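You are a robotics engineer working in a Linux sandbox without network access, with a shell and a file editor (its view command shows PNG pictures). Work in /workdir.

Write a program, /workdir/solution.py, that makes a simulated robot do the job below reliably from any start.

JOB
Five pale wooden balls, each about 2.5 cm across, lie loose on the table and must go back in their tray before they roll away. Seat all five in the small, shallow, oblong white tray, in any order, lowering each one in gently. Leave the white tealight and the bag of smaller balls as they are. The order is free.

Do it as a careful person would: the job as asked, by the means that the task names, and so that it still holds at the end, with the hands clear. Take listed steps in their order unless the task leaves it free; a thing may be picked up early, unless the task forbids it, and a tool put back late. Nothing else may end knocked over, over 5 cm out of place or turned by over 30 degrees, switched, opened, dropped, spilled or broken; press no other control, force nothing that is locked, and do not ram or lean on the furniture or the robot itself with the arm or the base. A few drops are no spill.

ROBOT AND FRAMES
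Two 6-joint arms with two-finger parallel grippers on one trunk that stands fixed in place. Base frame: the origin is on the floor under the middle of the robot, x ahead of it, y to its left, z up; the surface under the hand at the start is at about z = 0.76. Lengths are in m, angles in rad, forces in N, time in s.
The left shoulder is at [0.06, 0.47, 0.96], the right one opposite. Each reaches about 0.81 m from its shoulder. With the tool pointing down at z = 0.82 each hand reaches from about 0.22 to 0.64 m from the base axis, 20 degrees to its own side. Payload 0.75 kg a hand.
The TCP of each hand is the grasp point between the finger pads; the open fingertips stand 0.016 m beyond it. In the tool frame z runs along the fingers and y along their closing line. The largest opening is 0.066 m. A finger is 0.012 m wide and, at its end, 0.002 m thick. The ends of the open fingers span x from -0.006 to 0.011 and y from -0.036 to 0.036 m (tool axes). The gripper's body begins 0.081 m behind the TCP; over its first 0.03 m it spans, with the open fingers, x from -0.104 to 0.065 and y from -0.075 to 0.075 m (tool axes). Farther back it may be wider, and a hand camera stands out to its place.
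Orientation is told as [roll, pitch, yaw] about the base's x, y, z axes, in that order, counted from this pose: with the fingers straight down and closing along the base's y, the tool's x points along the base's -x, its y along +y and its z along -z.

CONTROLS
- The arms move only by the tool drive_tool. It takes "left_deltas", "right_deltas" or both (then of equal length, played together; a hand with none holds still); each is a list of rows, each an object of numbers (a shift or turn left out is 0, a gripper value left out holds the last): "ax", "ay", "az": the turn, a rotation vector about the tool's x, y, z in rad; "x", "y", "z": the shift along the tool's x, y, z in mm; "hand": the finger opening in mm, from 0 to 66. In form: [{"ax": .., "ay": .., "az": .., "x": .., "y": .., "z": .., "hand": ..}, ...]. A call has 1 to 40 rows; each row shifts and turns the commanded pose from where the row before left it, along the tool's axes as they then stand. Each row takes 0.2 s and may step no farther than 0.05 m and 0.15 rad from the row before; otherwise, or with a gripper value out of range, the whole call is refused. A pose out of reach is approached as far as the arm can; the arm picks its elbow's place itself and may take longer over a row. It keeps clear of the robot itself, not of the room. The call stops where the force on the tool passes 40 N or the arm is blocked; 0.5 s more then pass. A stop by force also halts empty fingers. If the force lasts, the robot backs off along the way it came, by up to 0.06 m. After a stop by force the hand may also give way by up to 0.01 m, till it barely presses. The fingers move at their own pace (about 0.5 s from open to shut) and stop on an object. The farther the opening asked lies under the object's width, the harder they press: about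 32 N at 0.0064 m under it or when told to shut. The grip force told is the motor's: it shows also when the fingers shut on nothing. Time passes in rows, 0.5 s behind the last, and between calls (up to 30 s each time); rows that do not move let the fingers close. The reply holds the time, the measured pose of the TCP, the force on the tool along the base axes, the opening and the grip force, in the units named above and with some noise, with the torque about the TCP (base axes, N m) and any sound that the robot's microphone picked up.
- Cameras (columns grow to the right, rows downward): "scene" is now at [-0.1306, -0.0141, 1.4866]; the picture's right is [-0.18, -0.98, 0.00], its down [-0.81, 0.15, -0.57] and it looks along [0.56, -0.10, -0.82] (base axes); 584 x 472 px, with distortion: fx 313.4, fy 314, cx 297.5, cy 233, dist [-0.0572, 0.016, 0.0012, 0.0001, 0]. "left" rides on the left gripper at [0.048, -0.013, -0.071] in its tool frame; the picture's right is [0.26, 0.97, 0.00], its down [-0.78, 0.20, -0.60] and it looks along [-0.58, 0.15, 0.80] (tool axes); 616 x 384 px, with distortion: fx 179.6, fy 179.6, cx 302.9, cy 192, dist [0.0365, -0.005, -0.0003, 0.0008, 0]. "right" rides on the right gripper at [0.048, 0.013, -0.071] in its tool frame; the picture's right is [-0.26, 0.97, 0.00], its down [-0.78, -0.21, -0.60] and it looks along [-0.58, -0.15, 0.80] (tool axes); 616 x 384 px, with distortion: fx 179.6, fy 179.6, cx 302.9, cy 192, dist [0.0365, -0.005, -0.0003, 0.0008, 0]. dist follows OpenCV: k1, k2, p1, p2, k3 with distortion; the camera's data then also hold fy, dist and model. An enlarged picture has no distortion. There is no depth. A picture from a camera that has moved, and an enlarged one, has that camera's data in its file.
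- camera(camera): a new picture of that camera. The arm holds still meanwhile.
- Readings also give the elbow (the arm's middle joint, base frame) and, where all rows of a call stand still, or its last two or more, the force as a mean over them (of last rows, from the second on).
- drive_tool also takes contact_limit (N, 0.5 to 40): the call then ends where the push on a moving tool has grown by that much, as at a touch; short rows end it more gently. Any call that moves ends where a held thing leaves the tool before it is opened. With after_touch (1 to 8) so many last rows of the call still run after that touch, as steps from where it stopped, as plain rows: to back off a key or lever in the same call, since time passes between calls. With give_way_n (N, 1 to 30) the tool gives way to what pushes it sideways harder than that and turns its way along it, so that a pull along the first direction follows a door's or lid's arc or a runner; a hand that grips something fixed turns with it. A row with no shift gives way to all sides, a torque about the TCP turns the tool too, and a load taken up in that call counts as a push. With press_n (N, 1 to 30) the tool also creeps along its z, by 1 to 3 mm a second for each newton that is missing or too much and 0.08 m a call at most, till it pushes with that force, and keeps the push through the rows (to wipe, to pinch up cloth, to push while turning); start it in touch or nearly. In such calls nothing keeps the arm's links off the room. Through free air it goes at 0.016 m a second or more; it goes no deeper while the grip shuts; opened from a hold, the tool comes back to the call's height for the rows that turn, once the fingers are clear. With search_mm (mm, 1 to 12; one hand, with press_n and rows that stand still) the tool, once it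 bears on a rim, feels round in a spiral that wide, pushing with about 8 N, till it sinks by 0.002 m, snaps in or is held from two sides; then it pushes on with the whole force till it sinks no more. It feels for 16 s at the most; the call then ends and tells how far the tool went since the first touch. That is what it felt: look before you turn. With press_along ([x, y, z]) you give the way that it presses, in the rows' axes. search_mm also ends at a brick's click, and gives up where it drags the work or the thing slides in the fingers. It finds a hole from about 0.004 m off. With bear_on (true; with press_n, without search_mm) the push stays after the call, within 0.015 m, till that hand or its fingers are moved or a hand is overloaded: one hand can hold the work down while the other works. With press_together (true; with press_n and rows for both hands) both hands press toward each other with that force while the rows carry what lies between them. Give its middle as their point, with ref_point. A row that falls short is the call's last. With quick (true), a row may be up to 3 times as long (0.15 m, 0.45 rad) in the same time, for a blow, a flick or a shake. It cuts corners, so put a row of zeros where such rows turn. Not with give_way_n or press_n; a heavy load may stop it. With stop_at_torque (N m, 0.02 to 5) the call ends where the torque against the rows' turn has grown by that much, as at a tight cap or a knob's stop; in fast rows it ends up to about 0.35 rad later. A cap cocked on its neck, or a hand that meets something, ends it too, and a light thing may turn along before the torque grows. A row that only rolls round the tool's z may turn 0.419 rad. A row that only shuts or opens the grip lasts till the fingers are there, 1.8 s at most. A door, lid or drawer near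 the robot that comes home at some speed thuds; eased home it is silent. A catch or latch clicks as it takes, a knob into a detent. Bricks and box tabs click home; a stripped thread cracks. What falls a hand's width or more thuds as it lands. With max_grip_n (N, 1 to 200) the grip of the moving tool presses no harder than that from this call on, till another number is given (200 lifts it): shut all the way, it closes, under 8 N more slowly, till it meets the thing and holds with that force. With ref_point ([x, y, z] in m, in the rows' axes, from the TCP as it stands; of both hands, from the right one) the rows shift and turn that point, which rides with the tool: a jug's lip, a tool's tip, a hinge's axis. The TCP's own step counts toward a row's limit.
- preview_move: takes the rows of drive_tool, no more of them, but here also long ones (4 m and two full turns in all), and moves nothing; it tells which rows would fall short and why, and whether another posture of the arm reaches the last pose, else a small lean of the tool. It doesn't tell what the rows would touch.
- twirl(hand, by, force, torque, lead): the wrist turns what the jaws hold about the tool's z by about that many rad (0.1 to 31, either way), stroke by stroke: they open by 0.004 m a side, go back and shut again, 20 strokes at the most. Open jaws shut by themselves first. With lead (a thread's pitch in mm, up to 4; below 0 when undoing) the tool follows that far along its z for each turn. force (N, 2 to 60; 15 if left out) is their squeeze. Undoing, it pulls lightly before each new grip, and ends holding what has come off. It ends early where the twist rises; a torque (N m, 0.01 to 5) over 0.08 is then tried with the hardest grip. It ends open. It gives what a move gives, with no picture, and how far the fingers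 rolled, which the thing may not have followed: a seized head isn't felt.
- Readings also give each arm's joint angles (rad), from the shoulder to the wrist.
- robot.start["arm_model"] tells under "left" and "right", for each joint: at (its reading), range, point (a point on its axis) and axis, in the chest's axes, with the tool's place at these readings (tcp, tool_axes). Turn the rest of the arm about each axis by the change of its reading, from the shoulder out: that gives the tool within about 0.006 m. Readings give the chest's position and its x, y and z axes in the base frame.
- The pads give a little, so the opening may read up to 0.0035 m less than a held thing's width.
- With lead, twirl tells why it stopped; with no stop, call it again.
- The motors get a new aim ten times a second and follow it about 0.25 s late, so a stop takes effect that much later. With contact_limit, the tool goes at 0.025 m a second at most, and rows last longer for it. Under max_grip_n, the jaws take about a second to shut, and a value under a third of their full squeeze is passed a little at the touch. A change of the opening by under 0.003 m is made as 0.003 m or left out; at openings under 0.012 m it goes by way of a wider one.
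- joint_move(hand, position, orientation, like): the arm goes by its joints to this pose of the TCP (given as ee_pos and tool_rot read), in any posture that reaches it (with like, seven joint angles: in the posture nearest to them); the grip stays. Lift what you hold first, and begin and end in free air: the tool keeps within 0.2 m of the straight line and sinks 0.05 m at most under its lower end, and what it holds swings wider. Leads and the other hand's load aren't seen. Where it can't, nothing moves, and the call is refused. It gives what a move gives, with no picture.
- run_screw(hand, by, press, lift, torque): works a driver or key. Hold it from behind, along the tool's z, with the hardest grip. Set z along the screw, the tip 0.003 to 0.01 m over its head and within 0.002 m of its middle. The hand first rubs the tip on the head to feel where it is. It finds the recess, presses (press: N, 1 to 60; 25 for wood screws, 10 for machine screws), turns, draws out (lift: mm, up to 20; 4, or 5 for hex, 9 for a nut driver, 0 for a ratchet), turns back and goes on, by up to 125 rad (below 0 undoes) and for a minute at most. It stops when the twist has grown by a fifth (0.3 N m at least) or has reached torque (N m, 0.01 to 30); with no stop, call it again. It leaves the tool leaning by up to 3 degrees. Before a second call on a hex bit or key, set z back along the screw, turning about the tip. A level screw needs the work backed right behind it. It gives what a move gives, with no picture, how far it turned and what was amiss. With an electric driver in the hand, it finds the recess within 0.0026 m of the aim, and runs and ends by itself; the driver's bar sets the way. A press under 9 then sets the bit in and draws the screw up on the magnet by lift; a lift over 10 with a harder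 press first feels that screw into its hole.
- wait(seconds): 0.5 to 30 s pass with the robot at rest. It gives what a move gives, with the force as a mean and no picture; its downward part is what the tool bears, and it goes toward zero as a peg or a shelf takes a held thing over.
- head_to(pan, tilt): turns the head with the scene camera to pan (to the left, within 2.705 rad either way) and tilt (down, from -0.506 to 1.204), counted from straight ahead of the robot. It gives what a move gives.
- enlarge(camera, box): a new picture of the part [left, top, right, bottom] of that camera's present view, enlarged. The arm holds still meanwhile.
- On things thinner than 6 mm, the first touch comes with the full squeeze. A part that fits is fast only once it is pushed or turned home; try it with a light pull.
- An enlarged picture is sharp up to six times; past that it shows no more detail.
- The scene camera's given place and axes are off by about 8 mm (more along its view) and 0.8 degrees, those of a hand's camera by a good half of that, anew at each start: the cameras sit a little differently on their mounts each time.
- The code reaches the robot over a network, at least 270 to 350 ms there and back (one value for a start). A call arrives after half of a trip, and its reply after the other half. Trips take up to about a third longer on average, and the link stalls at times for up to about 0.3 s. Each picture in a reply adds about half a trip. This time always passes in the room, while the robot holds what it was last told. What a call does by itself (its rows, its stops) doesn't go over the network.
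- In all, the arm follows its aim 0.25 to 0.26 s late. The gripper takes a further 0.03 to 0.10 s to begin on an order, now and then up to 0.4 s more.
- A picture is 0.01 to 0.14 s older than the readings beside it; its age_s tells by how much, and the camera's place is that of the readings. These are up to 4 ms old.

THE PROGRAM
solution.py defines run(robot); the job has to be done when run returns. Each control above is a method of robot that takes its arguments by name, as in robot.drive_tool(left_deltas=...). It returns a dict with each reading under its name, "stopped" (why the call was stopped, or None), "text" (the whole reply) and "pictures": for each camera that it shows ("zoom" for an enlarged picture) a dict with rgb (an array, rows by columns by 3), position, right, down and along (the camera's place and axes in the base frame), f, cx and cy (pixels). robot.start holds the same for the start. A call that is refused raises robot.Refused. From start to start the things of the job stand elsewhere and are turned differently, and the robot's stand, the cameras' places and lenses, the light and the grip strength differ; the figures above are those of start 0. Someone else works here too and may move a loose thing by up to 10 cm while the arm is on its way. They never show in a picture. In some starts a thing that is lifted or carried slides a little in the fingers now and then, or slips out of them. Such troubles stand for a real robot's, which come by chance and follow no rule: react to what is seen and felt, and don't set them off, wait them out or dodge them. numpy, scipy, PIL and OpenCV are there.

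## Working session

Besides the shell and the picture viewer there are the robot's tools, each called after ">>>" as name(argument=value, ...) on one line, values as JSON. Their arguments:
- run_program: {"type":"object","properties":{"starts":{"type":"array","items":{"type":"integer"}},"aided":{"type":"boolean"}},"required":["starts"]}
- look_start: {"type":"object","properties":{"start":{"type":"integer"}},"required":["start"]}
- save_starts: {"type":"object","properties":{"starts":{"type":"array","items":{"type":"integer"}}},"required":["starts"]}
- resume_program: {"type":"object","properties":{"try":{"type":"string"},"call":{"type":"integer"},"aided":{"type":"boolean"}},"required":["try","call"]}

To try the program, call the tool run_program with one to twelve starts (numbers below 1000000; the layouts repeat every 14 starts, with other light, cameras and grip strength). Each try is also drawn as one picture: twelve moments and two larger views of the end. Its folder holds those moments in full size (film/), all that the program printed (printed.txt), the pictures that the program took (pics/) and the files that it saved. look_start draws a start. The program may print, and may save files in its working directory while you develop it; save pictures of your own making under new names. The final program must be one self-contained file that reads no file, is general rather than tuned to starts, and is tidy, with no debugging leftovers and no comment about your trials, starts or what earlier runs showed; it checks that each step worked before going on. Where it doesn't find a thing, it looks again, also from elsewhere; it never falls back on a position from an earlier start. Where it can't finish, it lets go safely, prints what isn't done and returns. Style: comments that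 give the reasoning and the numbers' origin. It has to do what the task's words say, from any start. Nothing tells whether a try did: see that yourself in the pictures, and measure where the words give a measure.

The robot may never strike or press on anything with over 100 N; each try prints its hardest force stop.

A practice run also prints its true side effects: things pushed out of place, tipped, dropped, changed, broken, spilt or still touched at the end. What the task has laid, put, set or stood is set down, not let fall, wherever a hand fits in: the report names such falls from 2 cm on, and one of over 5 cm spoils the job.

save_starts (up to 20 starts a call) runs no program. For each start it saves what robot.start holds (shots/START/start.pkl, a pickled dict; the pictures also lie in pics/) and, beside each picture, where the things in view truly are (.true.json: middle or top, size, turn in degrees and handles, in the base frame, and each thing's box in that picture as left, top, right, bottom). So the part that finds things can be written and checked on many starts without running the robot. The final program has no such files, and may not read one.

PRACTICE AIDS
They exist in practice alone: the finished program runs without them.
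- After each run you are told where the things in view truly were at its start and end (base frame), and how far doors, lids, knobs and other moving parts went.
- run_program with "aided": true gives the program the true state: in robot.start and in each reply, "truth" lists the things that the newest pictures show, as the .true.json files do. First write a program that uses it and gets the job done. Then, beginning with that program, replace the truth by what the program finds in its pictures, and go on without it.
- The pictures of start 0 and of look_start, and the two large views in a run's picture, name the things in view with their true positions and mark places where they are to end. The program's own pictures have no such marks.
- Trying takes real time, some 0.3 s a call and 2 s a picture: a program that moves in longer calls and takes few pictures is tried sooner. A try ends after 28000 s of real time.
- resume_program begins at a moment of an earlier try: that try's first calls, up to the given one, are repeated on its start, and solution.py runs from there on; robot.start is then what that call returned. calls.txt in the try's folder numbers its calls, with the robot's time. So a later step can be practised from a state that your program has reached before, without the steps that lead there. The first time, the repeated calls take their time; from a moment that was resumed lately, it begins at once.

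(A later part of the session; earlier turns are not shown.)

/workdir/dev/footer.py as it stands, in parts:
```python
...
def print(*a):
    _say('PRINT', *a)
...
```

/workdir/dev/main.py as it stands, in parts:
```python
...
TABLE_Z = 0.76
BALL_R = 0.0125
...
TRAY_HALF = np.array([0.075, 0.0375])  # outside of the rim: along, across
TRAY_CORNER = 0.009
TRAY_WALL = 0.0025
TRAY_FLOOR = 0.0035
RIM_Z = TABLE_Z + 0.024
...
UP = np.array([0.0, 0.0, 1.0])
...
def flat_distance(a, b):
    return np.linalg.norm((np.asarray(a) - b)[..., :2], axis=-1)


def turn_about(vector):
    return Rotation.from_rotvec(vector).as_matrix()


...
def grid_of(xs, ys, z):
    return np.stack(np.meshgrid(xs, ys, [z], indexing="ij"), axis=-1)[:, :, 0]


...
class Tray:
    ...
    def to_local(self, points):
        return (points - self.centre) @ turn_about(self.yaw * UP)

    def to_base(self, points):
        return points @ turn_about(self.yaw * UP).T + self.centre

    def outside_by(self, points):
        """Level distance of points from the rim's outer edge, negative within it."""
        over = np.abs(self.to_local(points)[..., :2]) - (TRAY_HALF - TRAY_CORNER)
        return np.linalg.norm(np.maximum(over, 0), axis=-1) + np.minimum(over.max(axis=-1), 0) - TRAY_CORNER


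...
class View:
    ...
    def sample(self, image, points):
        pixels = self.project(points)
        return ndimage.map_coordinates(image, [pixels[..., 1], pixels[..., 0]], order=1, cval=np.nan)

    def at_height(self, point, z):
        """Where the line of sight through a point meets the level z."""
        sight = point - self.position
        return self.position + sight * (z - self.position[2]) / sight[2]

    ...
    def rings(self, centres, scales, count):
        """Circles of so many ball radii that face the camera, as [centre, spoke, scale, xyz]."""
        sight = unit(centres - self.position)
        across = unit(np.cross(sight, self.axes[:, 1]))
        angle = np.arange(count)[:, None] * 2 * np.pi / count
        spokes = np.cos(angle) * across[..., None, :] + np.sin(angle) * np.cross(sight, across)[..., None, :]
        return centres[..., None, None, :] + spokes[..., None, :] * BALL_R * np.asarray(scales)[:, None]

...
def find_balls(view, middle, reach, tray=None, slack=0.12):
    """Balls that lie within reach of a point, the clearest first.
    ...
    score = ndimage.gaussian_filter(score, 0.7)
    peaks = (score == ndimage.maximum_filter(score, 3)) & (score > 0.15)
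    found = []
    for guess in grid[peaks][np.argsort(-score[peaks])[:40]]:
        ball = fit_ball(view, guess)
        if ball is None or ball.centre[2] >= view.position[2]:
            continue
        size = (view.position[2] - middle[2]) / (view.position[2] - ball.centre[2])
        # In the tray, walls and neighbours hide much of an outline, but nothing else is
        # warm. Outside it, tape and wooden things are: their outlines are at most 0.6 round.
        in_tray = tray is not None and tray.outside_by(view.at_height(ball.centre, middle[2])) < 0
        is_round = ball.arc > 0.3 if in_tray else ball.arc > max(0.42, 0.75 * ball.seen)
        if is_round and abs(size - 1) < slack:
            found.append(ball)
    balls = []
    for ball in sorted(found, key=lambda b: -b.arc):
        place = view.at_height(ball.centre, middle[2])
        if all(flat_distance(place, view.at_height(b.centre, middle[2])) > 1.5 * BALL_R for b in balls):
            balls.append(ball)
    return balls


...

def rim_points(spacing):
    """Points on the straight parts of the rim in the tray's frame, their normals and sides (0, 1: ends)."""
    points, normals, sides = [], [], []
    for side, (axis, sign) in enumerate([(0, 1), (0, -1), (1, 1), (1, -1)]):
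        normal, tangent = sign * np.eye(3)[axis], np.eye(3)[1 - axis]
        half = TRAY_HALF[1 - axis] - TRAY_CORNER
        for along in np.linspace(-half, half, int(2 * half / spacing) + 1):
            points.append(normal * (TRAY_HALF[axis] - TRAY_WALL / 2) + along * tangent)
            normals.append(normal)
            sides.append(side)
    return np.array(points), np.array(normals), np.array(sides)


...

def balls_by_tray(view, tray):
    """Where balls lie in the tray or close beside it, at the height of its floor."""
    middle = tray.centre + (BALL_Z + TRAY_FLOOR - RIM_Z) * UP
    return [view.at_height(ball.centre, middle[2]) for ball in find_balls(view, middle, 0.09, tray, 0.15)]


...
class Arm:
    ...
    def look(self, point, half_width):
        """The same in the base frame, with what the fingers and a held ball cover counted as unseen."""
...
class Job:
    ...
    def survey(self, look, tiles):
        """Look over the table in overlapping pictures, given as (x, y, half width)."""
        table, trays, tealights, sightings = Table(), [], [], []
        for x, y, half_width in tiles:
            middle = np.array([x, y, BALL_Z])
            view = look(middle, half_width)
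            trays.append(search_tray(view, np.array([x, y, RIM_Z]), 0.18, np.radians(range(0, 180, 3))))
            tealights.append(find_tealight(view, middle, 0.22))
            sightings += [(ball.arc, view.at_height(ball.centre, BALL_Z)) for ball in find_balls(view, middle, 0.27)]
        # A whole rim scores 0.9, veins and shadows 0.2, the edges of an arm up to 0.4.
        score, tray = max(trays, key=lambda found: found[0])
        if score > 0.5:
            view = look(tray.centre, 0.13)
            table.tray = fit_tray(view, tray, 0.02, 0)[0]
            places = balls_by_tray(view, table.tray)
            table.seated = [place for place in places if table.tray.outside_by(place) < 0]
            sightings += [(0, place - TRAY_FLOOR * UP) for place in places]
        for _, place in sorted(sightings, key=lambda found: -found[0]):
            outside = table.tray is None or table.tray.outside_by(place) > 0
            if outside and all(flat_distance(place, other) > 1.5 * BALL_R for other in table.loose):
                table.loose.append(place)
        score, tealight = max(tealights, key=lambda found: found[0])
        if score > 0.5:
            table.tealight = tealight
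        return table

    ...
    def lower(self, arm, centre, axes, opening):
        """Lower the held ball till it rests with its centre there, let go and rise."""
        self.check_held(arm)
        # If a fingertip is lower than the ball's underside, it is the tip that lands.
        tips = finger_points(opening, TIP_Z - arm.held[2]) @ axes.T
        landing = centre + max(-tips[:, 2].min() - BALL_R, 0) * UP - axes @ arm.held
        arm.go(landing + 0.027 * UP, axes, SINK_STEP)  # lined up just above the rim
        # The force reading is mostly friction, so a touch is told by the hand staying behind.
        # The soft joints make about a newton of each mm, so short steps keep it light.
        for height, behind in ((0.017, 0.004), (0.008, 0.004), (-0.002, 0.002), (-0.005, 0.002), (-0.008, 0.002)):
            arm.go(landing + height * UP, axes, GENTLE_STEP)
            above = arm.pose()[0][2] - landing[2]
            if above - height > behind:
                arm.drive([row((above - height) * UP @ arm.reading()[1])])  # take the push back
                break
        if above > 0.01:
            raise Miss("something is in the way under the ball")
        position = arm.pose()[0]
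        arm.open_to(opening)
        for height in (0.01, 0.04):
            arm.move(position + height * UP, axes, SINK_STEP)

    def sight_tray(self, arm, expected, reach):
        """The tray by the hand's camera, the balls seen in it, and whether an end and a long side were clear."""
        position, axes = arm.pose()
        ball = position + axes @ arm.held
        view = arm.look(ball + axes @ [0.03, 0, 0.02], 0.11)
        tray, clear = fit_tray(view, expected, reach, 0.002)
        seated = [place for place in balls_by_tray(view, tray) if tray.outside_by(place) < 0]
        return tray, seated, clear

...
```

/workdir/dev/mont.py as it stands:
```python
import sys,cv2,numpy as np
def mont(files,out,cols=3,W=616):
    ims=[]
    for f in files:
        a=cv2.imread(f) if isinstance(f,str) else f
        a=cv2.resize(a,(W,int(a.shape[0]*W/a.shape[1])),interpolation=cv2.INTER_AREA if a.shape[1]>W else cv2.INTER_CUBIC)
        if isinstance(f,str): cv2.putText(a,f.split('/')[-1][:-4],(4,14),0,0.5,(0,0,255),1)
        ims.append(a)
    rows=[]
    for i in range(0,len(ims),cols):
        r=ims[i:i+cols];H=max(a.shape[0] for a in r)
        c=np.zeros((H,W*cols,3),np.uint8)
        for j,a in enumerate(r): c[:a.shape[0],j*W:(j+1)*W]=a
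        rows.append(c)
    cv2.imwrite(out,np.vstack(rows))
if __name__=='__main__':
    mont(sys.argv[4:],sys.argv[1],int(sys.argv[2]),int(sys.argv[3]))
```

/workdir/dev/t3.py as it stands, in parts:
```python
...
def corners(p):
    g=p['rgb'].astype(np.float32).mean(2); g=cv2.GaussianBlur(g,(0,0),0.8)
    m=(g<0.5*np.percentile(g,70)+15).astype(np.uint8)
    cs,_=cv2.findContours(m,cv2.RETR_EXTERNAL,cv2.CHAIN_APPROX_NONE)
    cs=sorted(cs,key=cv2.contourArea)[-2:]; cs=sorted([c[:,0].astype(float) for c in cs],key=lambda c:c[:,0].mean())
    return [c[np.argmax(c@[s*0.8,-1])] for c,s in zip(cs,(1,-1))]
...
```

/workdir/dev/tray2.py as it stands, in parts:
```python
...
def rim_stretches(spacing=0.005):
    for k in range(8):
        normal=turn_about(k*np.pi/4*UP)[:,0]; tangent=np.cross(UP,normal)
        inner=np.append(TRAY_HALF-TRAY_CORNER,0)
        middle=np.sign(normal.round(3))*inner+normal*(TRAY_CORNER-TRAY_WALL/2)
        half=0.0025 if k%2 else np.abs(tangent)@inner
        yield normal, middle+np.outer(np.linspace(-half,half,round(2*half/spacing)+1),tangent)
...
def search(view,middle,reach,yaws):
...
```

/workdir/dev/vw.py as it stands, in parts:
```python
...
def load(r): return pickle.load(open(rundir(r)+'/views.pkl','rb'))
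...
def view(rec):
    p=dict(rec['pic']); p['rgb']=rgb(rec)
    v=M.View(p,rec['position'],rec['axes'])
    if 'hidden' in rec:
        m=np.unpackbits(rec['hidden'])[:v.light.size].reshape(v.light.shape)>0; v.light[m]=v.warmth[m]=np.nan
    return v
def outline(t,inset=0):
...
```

```bash
cd /workdir/dev; cat > t24.py <<'EOF'
import re,glob,numpy as np,sys,collections
np.set_printoptions(precision=1,suppress=True,linewidth=200)
D=collections.defaultdict(list)
for f in sorted(glob.glob(f'/workdir/runs/{sys.argv[1]}*/log.txt')):
    k=0; last=None
    for l in open(f):
        m=re.match(r'\s+(\d+) ([\d.]+) (\w+) (\w+) (\d+) (\[.*?\]) F(\d+).*\| off (\[.*?\]) ([\d.]+)',l)
        if l.startswith('check_held') or l.startswith('learn_twist') or l.startswith('choose'): k=0
        if not m: continue
        who=m.group(3); k=k+1 if who==last else 1; last=who
        D[(who,k if who in('lower','pick','approach') else 0)].append(eval(m.group(8))+[int(m.group(7))])
for key in sorted(D):
    a=np.array(D[key]); 
    if len(a)<8: continue
    print(key,len(a),'lat',np.percentile(np.hypot(a[:,0],a[:,1]),[50,90,98,100]),'z',np.percentile(a[:,2],[0,2,10,50,90,98,100]),'F',np.percentile(a[:,3],[50,90,100]))
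EOF
python3 t24.py 01; grep -B12 -A3 "PRINT Looking again: something" ../runs/011_start27/log.txt | cut -c1-150
```

```text
('approach', 1) 92 lat [4.5 6.4 7.9 9.8] z [-18.4 -15.2 -12.6  -3.7   0.4   2.9   3.6] F [15. 22. 29.]
('approach', 2) 92 lat [1.8 2.9 3.8 5.1] z [-3.5 -3.3 -2.1 -0.5  0.7  1.6  3.2] F [ 8. 23. 35.]
('approach', 3) 92 lat [1.1 2.3 2.9 3.6] z [-3.5 -2.1 -0.9  0.3  1.3  2.3  2.5] F [ 7.  9. 16.]
('calibrate', 0) 62 lat [3.6 5.9 6.7 7.2] z [-4.6 -3.7 -2.9  0.2  1.5  2.1  3.3] F [ 9. 13. 14.]
('carry', 0) 309 lat [1.6 3.3 4.6 5.5] z [-6.9 -4.9 -2.8 -0.3  1.8  2.8  4.2] F [17. 26. 36.]
('lower', 1) 102 lat [1.3 2.3 3.5 3.6] z [-4.3 -3.7 -1.5  0.2  1.7  2.4  2.6] F [ 8.  18.9 34. ]
('lower', 2) 102 lat [1.4 2.5 3.3 6.4] z [-5.3 -3.5 -1.8 -0.2  1.7  2.5  4.7] F [ 7. 12. 27.]
('lower', 3) 101 lat [1.4 2.9 4.4 5.8] z [-2.6 -2.4 -1.7 -0.1  2.5 10.7 10.9] F [ 7. 19. 27.]
('lower', 4) 92 lat [1.3 2.7 3.6 5.1] z [0.6 1.1 1.4 2.3 3.7 4.3 5.1] F [11.  21.9 26. ]
('lower', 5) 92 lat [1.6 3.  3.8 4.1] z [-4.5 -3.  -1.8  1.8  4.6  5.4  7.7] F [10. 20. 30.]
('lower', 6) 92 lat [1.2 3.5 6.2 9.5] z [-5.2 -4.7 -2.8 -0.2  1.8  3.8  6.3] F [ 9. 11. 24.]
('lower', 7) 29 lat [1.  1.6 2.3 2.4] z [-4.7 -3.6 -1.5  0.1  1.   2.5  3.4] F [ 9. 10. 11.]
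('park', 0) 124 lat [2.3 4.1 5.4 6. ] z [-7.8 -7.4 -5.9 -2.9 -0.5  0.6  1.9] F [11. 14. 15.]
('pick', 1) 92 lat [1.1 2.4 3.  3.2] z [-4.  -3.  -1.1  0.   1.3  2.9  3. ] F [10.5 22.9 32. ]
('pick', 2) 92 lat [1.  2.2 2.7 2.9] z [-2.7 -2.4 -1.5 -0.2  1.1  1.9  4.7] F [ 7.  9. 26.]
('pick', 3) 92 lat [1.2 2.4 3.1 3.5] z [-2.3 -2.1 -1.5 -0.2  1.1  1.6  4.6] F [ 7. 13. 26.]
('pick', 4) 45 lat [1.2 2.2 3.  3.5] z [-3.  -2.5 -1.5 -0.1  1.1  1.7  2.3] F [ 8.  11.6 23. ]
('rise', 0) 92 lat [0.8 1.6 2.7 2.9] z [-4.3 -3.2 -1.5  0.   0.9  1.2  1.7] F [ 9. 10. 11.]
    28 40.0 pick left 5 [0.3853, 0.1869, 0.779] F5 0.0439 0.1  | off [-0.5, 1.9, -1.0] 0.4
sight_ball [v15] [381.0, 184.0, 771.6] vs expected [-0.1, 0.8, -0.2] tool [1.3, -0.6, 6.5] err [-1.0, 1.0, -0.4] arcs [(1.0, 1.0)]
    30 42.3 pick left 1 [0.3852, 0.1867, 0.7786] F8 0.0232 19.1 
    31 44.4 carry left 6 [0.3868, 0.1854, 0.8222] F9 0.0232 18.7  | off [1.4, -1.5, 4.2] 0.6
    32 48.9 carry left 17 [0.433, 0.0042, 0.8149] F25 0.0232 18.6  | off [-0.4, 0.1, -3.5] 0.7
sight_tray [v16] [ True  True] vs expected [-6.5, -0.2, -0.2] -4.8 err [-8.0, 1.1, -1.1] -4.7 ev [(15, 0.99), (0, 0), (11, 1.0), (16, 0.95)] balls []
    34 51.0 carry left 3 [0.426, 0.0193, 0.8184] F26 0.0232 18.9  | off [-0.2, 0.7, 0.0] 0.3
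sight_tray [v17] [ True  True] vs expected [-0.8, -1.5, -0.0] 0.1 err [-8.8, -0.3, -1.1] -4.5 ev [(15, 0.94), (0, 0), (7, 1.0), (11, 0.97)] balls []
check_held [v18] [1.1, 0.0, 6.6]
    37 53.5 lower left 3 [0.4236, 0.0203, 0.806] F16 0.0232 18.9  | off [-1.6, 3.2, -4.0] 0.8
    38 55.2 lower left 4 [0.4273, 0.0115, 0.8048] F9 0.0232 18.6  | off [1.6, -6.2, 4.7] 1.1
    39 56.3 lower left 1 [0.4274, 0.0114, 0.8048] F5 0.0232 18.4 
PRINT Looking again: something is in the way under the ball.
    40 57.9 carry left 3 [0.4262, 0.0121, 0.8219] F8 0.0232 19.1  | off [-1.0, 0.8, 3.4] 0.4
    41 63.3 carry left 23 [0.3425, 0.2613, 0.8209] F14 0.0232 18.6  | off [-1.4, -0.7, 2.8] 0.8
survey [v23] tray ([441.1, -37.7], 100.2) loose [[351.6, -18.6], [456.9, -319.9], [324.5, -140.6], [416.4, 235.5]] seated [] tea [ 0.321 -0.19   0.775
```

```bash
cd /workdir/dev; cat > t25.py <<'EOF'
import re,glob,numpy as np,sys
for f in sorted(glob.glob(f'/workdir/runs/{sys.argv[1]}*/log.txt')):
    prev=None; notes=[]; held=[]; tea=[]; trays=[]; relay=0
    for l in open(f):
        if l.startswith('survey'):
            loose=np.array(eval(l[l.index('loose')+6:l.index('seated')])).reshape(-1,2); ns=len(eval(l[l.index('seated')+7:l.index(' tea')]))
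            if len(loose)+ns!=5: notes.append(f"{l.split()[1]} count {len(loose)}+{ns}")
            if prev is not None:
                for b in loose:
                    d=np.linalg.norm(prev-b,axis=1).min() if len(prev) else 999
                    if d>3 and not relay: notes.append(f"{l.split()[1]} new {b} d={d:.0f}")
            prev=loose; relay=0
            m=re.search(r'tray \((\[.*?\])',l); trays.append(eval(m.group(1)) if m else [np.nan]*2)
        if l.startswith('choose') and not l.rstrip().endswith('None)'): relay=1
        if l.startswith('check_held'): held.append(round(eval(l[l.rindex('['):])[2]))
        if re.search('STOP|sound|heard',l): notes.append(l.strip()[:150])
    print(f.split('/')[3],'held z',held,'tray steps',np.linalg.norm(np.diff(trays,axis=0),axis=1).round().astype(int).tolist(),notes)
EOF
python3 t25.py 01
```

```text
010_start30 held z [7, 11, 7, 6, 6, 6] tray steps [4, 0, 1, 4, 0, 4] []
010_start31 held z [7, 13, 6, 7, 6] tray steps [1, 2, 4, 4, 4] []
010_start42 held z [6, 5, 7, 8, 6, 6] tray steps [3, 3, 4, 1, 0, 4] []
010_start52 held z [6, 6, 6, 7, 6, 6, 6, -2] tray steps [4, 1, 5, 0, 2, 0, 0, 1] ['[v108] count 0+4']
010_start57 held z [6, 6, -3, 6, 6] tray steps [0, 2, 5, 0, 3] []
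010_start7 held z [6, 4, 7, 7, 7, 7] tray steps [0, 4, 0, 3, 0, 1] []
011_start11 held z [6, 7, 7, 6, 6] tray steps [4, 4, 1, 3, 3] []
011_start16 held z [6, 6, 7, 2, 6, 5] tray steps [3, 4, 1, 0, 4, 0, 4] ['[v63] count 1+3']
011_start19 held z [6, 6, 8, 4, 6] tray steps [4, 0, 2, 3, 3] []
011_start23 held z [6, 6, 6, 6, 6] tray steps [4, 4, 4, 2, 5] []
011_start25 held z [6, 6, 6, 6, 6] tray steps [5, 3, 2, 5, 4] []
011_start27 held z [7, 7, 7, 7, 6, 7] tray steps [0, 4, 2, 0, 4, 4] ['[v23] count 4+0']
011_start38 held z [7, 7, 8, 6, 6, 6, 6] tray steps [4, 2, 0, 0, 4, 0, 8] []
011_start40 held z [6, 6, 6, 6, 7] tray steps [4, 3, 4, 5, 4] []
011_start41 held z [6, 6, 0, 7, 6, 7] tray steps [4, 1, 6, 5, 5, 5] ['[v39] count 3+1']
011_start50 held z [6, 6, 6, 6, 7, 7, 6, 7, 7, 6, 6, 6, 6, 6, 7, 6] tray steps [4, 4, 5, 0, 1, 4, 0, 1, 1, 0, 1, 0, 0, 0, 3, 3, 1] ['[v39] count 3+1', '[v47] count 3+1', '[v53] new [461.  301.7] d=150', '[v67] count 3+1', '[v75] count 3+1', '[v81] new [463.3 298.7] d=146', '[v95] count 3+1', '[v103] count 3+1', '[v109] count 4+2', '[v109] new [462.9 298. ] d=146', '[v123] count 3+1', '[v129] count 3+1', '[v135] new [460.3 301.9] d=150']
```

```bash
cd /workdir/dev; grep -E "^survey \[v109" ../runs/011_start50/log.txt; python3 -c "
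from vw import *
V=load('011_start50')
for i in range(105,110):
    for c in V[i]['calls']:
        if c[0]=='find_balls': print(i,[(b['centre'],round(b['arc'],2)) for b in c[3]])
print(V[109]['truth']['balls'])"; python3 vw.py 011_start50 106 107 109 103; grep -h "^lower" ../runs/01*/log.txt | awk '{print $(NF-2)}' | sort -n | uniq -c
```

```text
survey [v109] tray ([425.0, 22.4], 59.3) loose [[462.9, 298.0], [469.2, 152.3], [276.8, 72.9], [299.1, -120.1]] seated [[-52.5, -3.1], [-59.7, 18.3]] tea [ 0.291 -0.051  0.775]
105 [(array([0.4573, 0.2951, 0.7793]), np.float64(1.0))]
106 [(array([0.4676, 0.1519, 0.7744]), np.float64(1.0)), (array([ 0.3995, -0.024 ,  0.7782]), np.float64(1.0)), (array([0.4567, 0.2949, 0.78  ]), np.float64(1.0)), (array([0.2744, 0.0724, 0.7769]), np.float64(1.0))]
107 [(array([ 0.4013, -0.0241,  0.7759]), np.float64(1.0)), (array([ 0.2962, -0.1193,  0.7775]), np.float64(1.0)), (array([0.2744, 0.0724, 0.7768]), np.float64(0.97))]
108 []
109 [(array([ 0.4018, -0.0243,  0.7748]), np.float64(1.0)), (array([ 0.4601, -0.0227,  0.6618]), np.float64(0.35))]
[[0.459, 0.175, 0.772], [0.451, 0.321, 0.772], [0.394, -0.002, 0.776], [0.295, -0.1, 0.772], [0.27, 0.092, 0.772]]
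      1 0
     31 5
     42 10
     12 15
      4 20
      2 25
```

View /workdir/tmp.png

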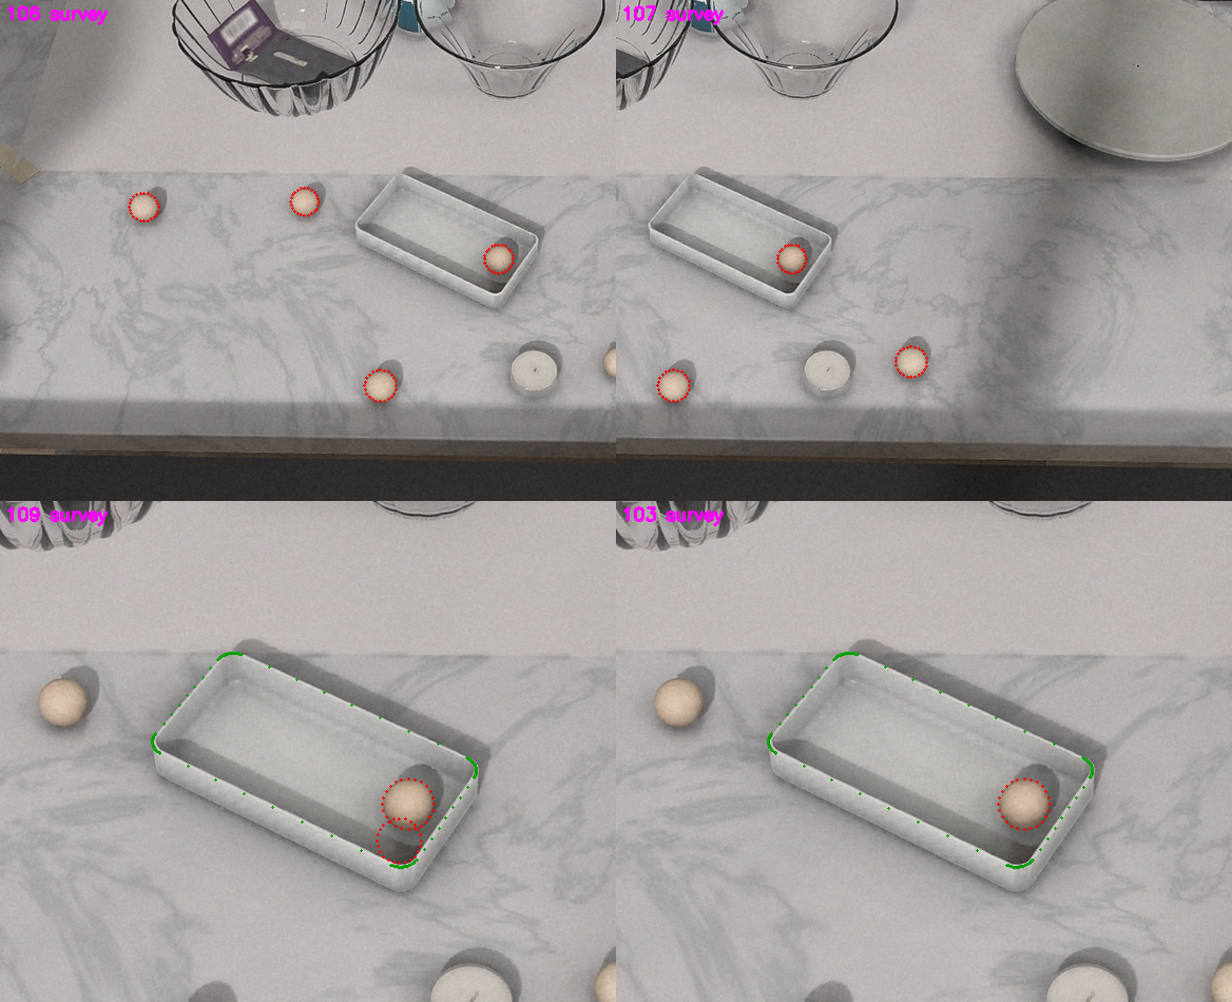

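```bash
cd /workdir/dev; cat > t26.py <<'EOF'
from vw import *
rows=[]; miss=[]
for f in sorted(glob.glob('set/*.pkl')):
    for rec in pickle.load(open(f,'rb')):
        c=[c for c in rec['calls'] if c[0]=='refine_tray']
        if not c: continue
        t=M.Tray(**c[0][3][0]); v=view(rec); T=rec['truth']['ball tray']; hand='hidden' in rec
        if hand and rec['id'][0] in('011_start50','011_start41'): continue
        true=M.Tray(np.array(T[0]),np.radians(T[1])+np.pi*round((t.yaw-np.radians(T[1]))/np.pi))
        B=[true.to_local(np.array(b)) for b in rec['truth'].get('balls',[]) if b[2]<0.78 and true.outside_by(np.array(b))<0]
        middle=t.centre+(M.BALL_Z+M.TRAY_FLOOR-M.RIM_Z)*M.UP; got=[]
        for b in M.find_balls(v,middle,0.09,t,0.15):
            p=v.at_height(b.centre,middle[2])
            if t.outside_by(p)>0: continue
            d=min([M.flat_distance(t.to_local(p),x) for x in B]+[1]); got.append(t.to_local(p))
            w=v.sample(v.warmth,v.rings(b.centre,[0.2,0.4,0.6,0.8],24))-np.nanmedian(v.warmth)
            size=(v.position[2]-middle[2])/(v.position[2]-b.centre[2])
            rows.append((hand,d*1000,b.arc,size,np.nanpercentile(w,50),np.nanpercentile(w,75),np.nanpercentile(w,90)))
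            if d>0.007 or rows[-1][5]<0.13: print(rec['id'],np.round(rows[-1],2))
        if not hand:
            for x in B:
                if min([M.flat_distance(x,g) for g in got]+[1])>0.008: print('MISS',rec['id'],x)
R=np.array(rows,float)
for h in (0,1): print(h,(R[:,0]==h).sum()); print(np.percentile(R[(R[:,0]==h)&(R[:,1]<7)],[0,1,5,50,95,100],axis=0).round(2))
EOF
python3 t26.py
```

```text
('010_start31', 47) [1.   0.4  1.   1.   0.06 0.12 0.18]
('011_start19', 74) [ 1.   21.9   0.31  1.07  0.07  0.1   0.11]
('011_start25', 44) [1.   6.28 0.46 1.05 0.03 0.1  0.18]
('011_start38', 47) [ 1.   29.93  0.31  0.93  0.    0.01  0.01]
('011_start38', 75) [ 1.   28.57  0.31  1.13  0.    0.01  0.02]
('011_start38', 76) [ 1.   27.6   0.38  1.02  0.05  0.06  0.06]
('011_start38', 101) [ 1.   26.66  0.32  1.03  0.04  0.05  0.06]
('011_start50', 109) [ 0.   22.19  0.35  0.86  0.03  0.06  0.07]
0 291
[[0.   0.19 0.46 0.97 0.16 0.18 0.19]
 [0.   0.43 0.59 0.97 0.16 0.18 0.19]
 [0.   0.64 0.74 0.98 0.17 0.19 0.19]
 [0.   1.68 0.97 1.   0.21 0.22 0.23]
 [0.   4.1  1.   1.02 0.24 0.25 0.26]
 [0.   5.4  1.   1.03 0.25 0.26 0.27]]
1 202
[[1.   0.04 0.31 0.94 0.03 0.1  0.18]
 [1.   0.17 0.31 0.97 0.07 0.14 0.18]
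 [1.   0.39 0.35 0.98 0.13 0.17 0.19]
 [1.   1.43 0.76 1.01 0.2  0.22 0.23]
 [1.   4.42 1.   1.05 0.25 0.26 0.27]
 [1.   6.44 1.   1.08 0.26 0.27 0.29]]
```

```bash
cd /workdir/dev; python3 - <<'EOF'
s=open('main.py').read()
def rep(a,b):
    global s
    assert s.count(a)==1,(s.count(a),a); s=s.replace(a,b)
def between(a,b,new):
    global s
    i=s.index(a); j=s.index(b,i); s=s[:i]+new+s[j:]
rep("TRAY_WALL = 0.0025","TRAY_WALL = 0.002")
between("        # In the tray, walls and neighbours hide much","    balls = []\n    for ball in sorted(found",'''        # The outlines of tape and wooden things are at most 0.6 round.
        is_ball = ball.arc > max(0.42, 0.75 * ball.seen)
        # In and beside the tray, walls and neighbours hide much of an outline. There the
        # warmth decides: 0.18 or more on a ball, up to 0.11 in the tray's shaded corners.
        if not is_ball and tray is not None and tray.outside_by(view.at_height(ball.centre, middle[2])) < 2 * BALL_R:
            inside = view.sample(view.warmth, view.rings(ball.centre, [0.2, 0.4, 0.6, 0.8], 24))
            is_ball = ball.arc > 0.3 and np.mean(inside > np.nanmedian(view.warmth) + 0.14) > 0.1
        if is_ball and abs(size - 1) < slack:
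            found.append(ball)
''')
between("def rim_points(spacing):","def balls_by_tray(view, tray):",'''def rim_stretches(spacing):
    """The rim in the tray's frame as eight (normal, points): end, corner, long side, corner and so on."""
    straight = np.append(TRAY_HALF - TRAY_CORNER, 0)
    for index in range(8):
        normal, tangent, _ = turn_about(index * np.pi / 4 * UP).T
        middle = np.sign(normal.round(3)) * straight + normal * (TRAY_CORNER - TRAY_WALL / 2)
        half = 0.0025 if index % 2 else np.abs(tangent) @ straight
        yield normal, middle + np.outer(np.linspace(-half, half, round(2 * half / spacing) + 1), tangent)


def rim_evidence(inner, top, outer):
    """How much the light within a wall, on its top and beyond it speaks for a rim: 0.75 at most.

    The tray is as white as the table, but the top of its rim is lit, while the wall shades
    both its sides. (Of a wall seen from outside, that shade lies at the foot.) A step of 12 %
    is clear. Both steps count, so the edge of a mere shadow gets a third as much as a rim,
    and bare table counts against one.
    """
    return (np.tanh((top - inner) / 0.12) + np.tanh((top - outer) / 0.12)) / 2 - 0.25


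def search_tray(view, middle, reach, yaws):
    """The pose within reach of a point that fits the rim best, as (mean evidence, Tray)."""
    step = max(0.001, reach / 120)
    pad = int(np.linalg.norm(TRAY_HALF) / step) + 1
    steps = np.arange(-reach - pad * step, reach + pad * step, step)
    grid = grid_of(middle[0] + steps, middle[1] + steps, middle[2])
    top, foot = (view.sample(view.light, grid + down * UP).astype(np.float32) for down in (0, TABLE_Z - RIM_Z))
    stretches = list(rim_stretches(0.008))
    size = len(grid) - 2 * pad

    def beyond(image, normal):
        di, dj = normal[:2] * TRAY_WALL / step
        return cv2.warpAffine(image, np.array([[1, 0, -dj], [0, 1, -di]]), image.shape)

    best = (-1, None)
    for yaw in yaws:
        turn = turn_about(yaw * UP)
        score = np.zeros((size, size), np.float32)
        for normal, points in stretches:
            normal = turn @ normal
            outer = np.where(grid @ normal < view.position @ normal, beyond(foot, normal), beyond(top, normal))
            found = np.nan_to_num(rim_evidence(beyond(top, -normal), top, outer))
            offsets = np.round(points @ turn.T / step).astype(int)[:, :2] + pad
            # The maximum gives each stretch a cell of play.
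            score += ndimage.maximum_filter(sum(found[i:i + size, j:j + size] for i, j in offsets), 2)
        score /= sum(len(points) for _, points in stretches)
        i, j = np.unravel_index(score.argmax(), score.shape)
        if score[i, j] > best[0]:
            best = (score[i, j], Tray(grid[i + pad, j + pad], yaw))
    return best


def refine_tray(view, tray):
    """Fit the rim closely. Returns the Tray and, for each stretch, the evidence at its seen points."""
    normals, points = zip(*rim_stretches(0.004))
    stretch = np.repeat(range(8), [len(part) for part in points])
    normals, points = np.array(normals)[stretch], np.vstack(points)

    def posed(change):
        # How far x, y, z and yaw are expected to be off; this holds what the view leaves open.
        shift = change * [0.004, 0.004, 0.002, 0.03]
        return Tray(tray.centre + shift[:3], tray.yaw + shift[3])

    def evidence(change):
        trial = posed(change)
        rim, outward = trial.to_base(points), TRAY_WALL * normals @ turn_about(trial.yaw * UP).T
        from_outside = np.sum(outward * (view.position - rim), axis=1, keepdims=True) > 0
        outer = rim + outward + from_outside * (TABLE_Z - RIM_Z) * UP
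        return rim_evidence(*view.sample(view.light, np.stack([rim - outward, rim, outer])))

    options = dict(initial_simplex=np.vstack([np.zeros(4), 0.3 * np.eye(4)]), xatol=0.02, fatol=0.05)
    change = minimize(lambda c: c @ c - np.nansum(evidence(c)), np.zeros(4), method="Nelder-Mead", options=options).x
    found = evidence(change)
    return posed(change), [found[(stretch == index) & np.isfinite(found)] for index in range(8)]


def fit_tray(view, guess, reach, scales=(1,)):
    """The tray within reach of a guess, and whether an end and whether a long side are clearly seen.

    scales are the distances to try, as shares of the guess's distance from the camera.
    """
    yaws = guess.yaw + np.radians(range(-10, 11, 2)) * (1 if reach > 0.01 else 0.4)
    found = [search_tray(view, view.position + scale * (guess.centre - view.position), reach, yaws) for scale in scales]
    tray, evidence = refine_tray(view, max(found, key=lambda one: one[0])[1])
    clear = np.array([len(side) >= 5 and side.mean() > 0.25 for side in evidence[::2]])
    return tray, clear.reshape(2, 2).any(axis=0)


''')
rep('''        # A whole rim scores 0.9, veins and shadows 0.2, the edges of an arm up to 0.4.
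        score, tray = max(trays, key=lambda found: found[0])
        if score > 0.5:
            view = look(tray.centre, 0.13)
            table.tray = fit_tray(view, tray, 0.02, 0)[0]
''','''        # A rim scores 0.3 to 0.6, veins and shadows up to 0.16.
        score, tray = max(trays, key=lambda found: found[0])
        if score > 0.2:
            view = look(tray.centre, 0.13)
            # The head camera's errors make things seem up to 3 % nearer or farther.
            tray = fit_tray(view, tray, 0.015, (0.97, 0.985, 1, 1.015, 1.03))[0]
            table.tray = Tray(view.at_height(tray.centre, RIM_Z), tray.yaw)
''')
rep("fit_tray(view, expected, reach, 0.002)","fit_tray(view, expected, reach)")
rep("((0.017, 0.004), (0.008, 0.004), (-0.002","((0.017, 0.006), (0.008, 0.006), (-0.002")
open('main.py','w').write(s)
EOF
cat > t27.py <<'EOF'
# regression of the present main.py on the recorded tray views
from vw import *
import time
H=[]; t0=time.time()
for f in sorted(glob.glob('set/*.pkl')):
    if len(sys.argv)>1 and not any(a in f for a in sys.argv[1:]): continue
    E=[]; bad=[]
    for rec in pickle.load(open(f,'rb')):
        c=[c for c in rec['calls'] if c[0]=='search_tray']; a=c[len(c)//2][1]; T=rec['truth'].get('ball tray')
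        if a[1]>0.1 or not T: continue
        v=view(rec); guess=M.Tray(a[0],np.mean(a[2]))
        if 'hidden' in rec:
            if a[1]<0.01: continue
            t,clear=M.fit_tray(v,guess,a[1])
            pos,ax=rec['tool']; ball=pos+ax@rec['held']
            true=M.Tray(np.array(T[0]),np.radians(T[1])+np.pi*round((t.yaw-np.radians(T[1]))/np.pi))
            e=(t.to_local(ball)-true.to_local(ball))[:2]*1000
            bad.append((e.round().astype(int).tolist(),)+(() if clear.all() else (rec['id'][1],clear)))
        else:
            t=M.fit_tray(v,guess,0.015,(0.97,0.985,1,1.015,1.03))[0]; t=M.Tray(v.at_height(t.centre,M.RIM_Z),t.yaw)
            E.append((t.centre-T[0])[:2]*1000)
        if 'hidden' not in rec:
            n=sum(t.outside_by(p)<0 for p in M.balls_by_tray(v,t)); true=M.Tray(np.array(T[0]),np.radians(T[1]))
            m=sum(b[2]<0.78 and true.outside_by(np.array(b))<0 for b in rec['truth']['balls'])
            if n!=m: print('COUNT',rec['id'],n,m)
    print(f[4:-4],np.median(E,0).round(1),np.ptp(E,axis=0).round(1),*bad)
print(time.time()-t0)
EOF
python3 t27.py
```

```text
010_start30 [-18.1  -5.8] [0.9 0.4] ([-1, 0],) ([-2, 0],) ([-1, 1],) ([-1, -1],) ([0, 0],)
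010_start31 [-17.3  -2.7] [0.8 1.1] ([-5, -2],) ([-7, -2],) ([0, -1],) ([1, -6],) ([0, -4],)
010_start42 [-16.8  -6.3] [1.  0.7] ([-1, 0],) ([-1, 0],) ([-3, -2],) ([-1, 0],) ([-3, 0],)
010_start52 [-4.9 -9.3] [1.  0.6] ([0, -2],) ([-1, -3],) ([0, -5],) ([1, -3],) ([2, -5],) ([1, -3],)
010_start57 [ 0.4 -4.4] [0.7 0.5] ([1, -1],) ([0, -1],) ([0, -1],) ([1, -2],) ([0, 1],)
010_start7 [ 8.6 -5. ] [0.7 0.3] ([0, 0],) ([-1, 0],) ([-1, -1],) ([-1, 0],) ([0, -2],)
011_start11 [-16.9  -6.8] [0.9 0.6] ([-1, -2],) ([-2, -2],) ([-2, -3],) ([1, -4],) ([4, -3],)
011_start16 [-17.9  12.2] [0.7 0.6] ([-1, 0],) ([0, 0],) ([-1, 0],) ([-2, -1],) ([-2, -2],) ([-1, -1],)
011_start19 [13.9  2.4] [0.8 0.6] ([-1, 2],) ([2, -4],) ([0, -6],) ([-2, -8],) ([-3, 5],)
011_start23 [ 5.3 -9.6] [0.9 0.9] ([-6, -2],) ([-3, -1],) ([-5, -3],) ([-4, -2],) ([0, -3],)
011_start25 [8.8 4.5] [0.6 0.6] ([-1, -2],) ([-2, -2],) ([-2, -2],) ([0, -4],) ([1, -3],)
011_start27 [ 6.  -1.7] [0.7 0.5] ([-1, -4],) ([-1, -4],) ([-6, -1],) ([-6, -2],) ([-6, -2],) ([-4, -4],)
011_start38 [-8.5  8.9] [0.6 0.9] ([0, -2],) ([0, -2],) ([1, -3],) ([1, -3],) ([1, -2],)
011_start40 [11.4  5.4] [1.1 1.2] ([0, 0],) ([1, 0],) ([0, 1],) ([2, -4],) ([-3, -5],)
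011_start41 [ 4.8 -1.8] [0.9 0.7] ([-2, -2],) ([-6, -1],) ([-5, -1],) ([-6, -3],) ([-5, -4],) ([-2, -4],)
011_start50 [  6.8 -22.1] [0.8 1. ] ([-4, -5],) ([-5, 0],) ([-6, 0],) ([-5, 0],) ([-4, -1],) ([-4, -1],) ([-4, -1],) ([-4, 0],) ([-4, 0],) ([-5, -1],) ([-9, 0],) ([-2, -1],) ([-4, 0],)
69.75428652763367
```

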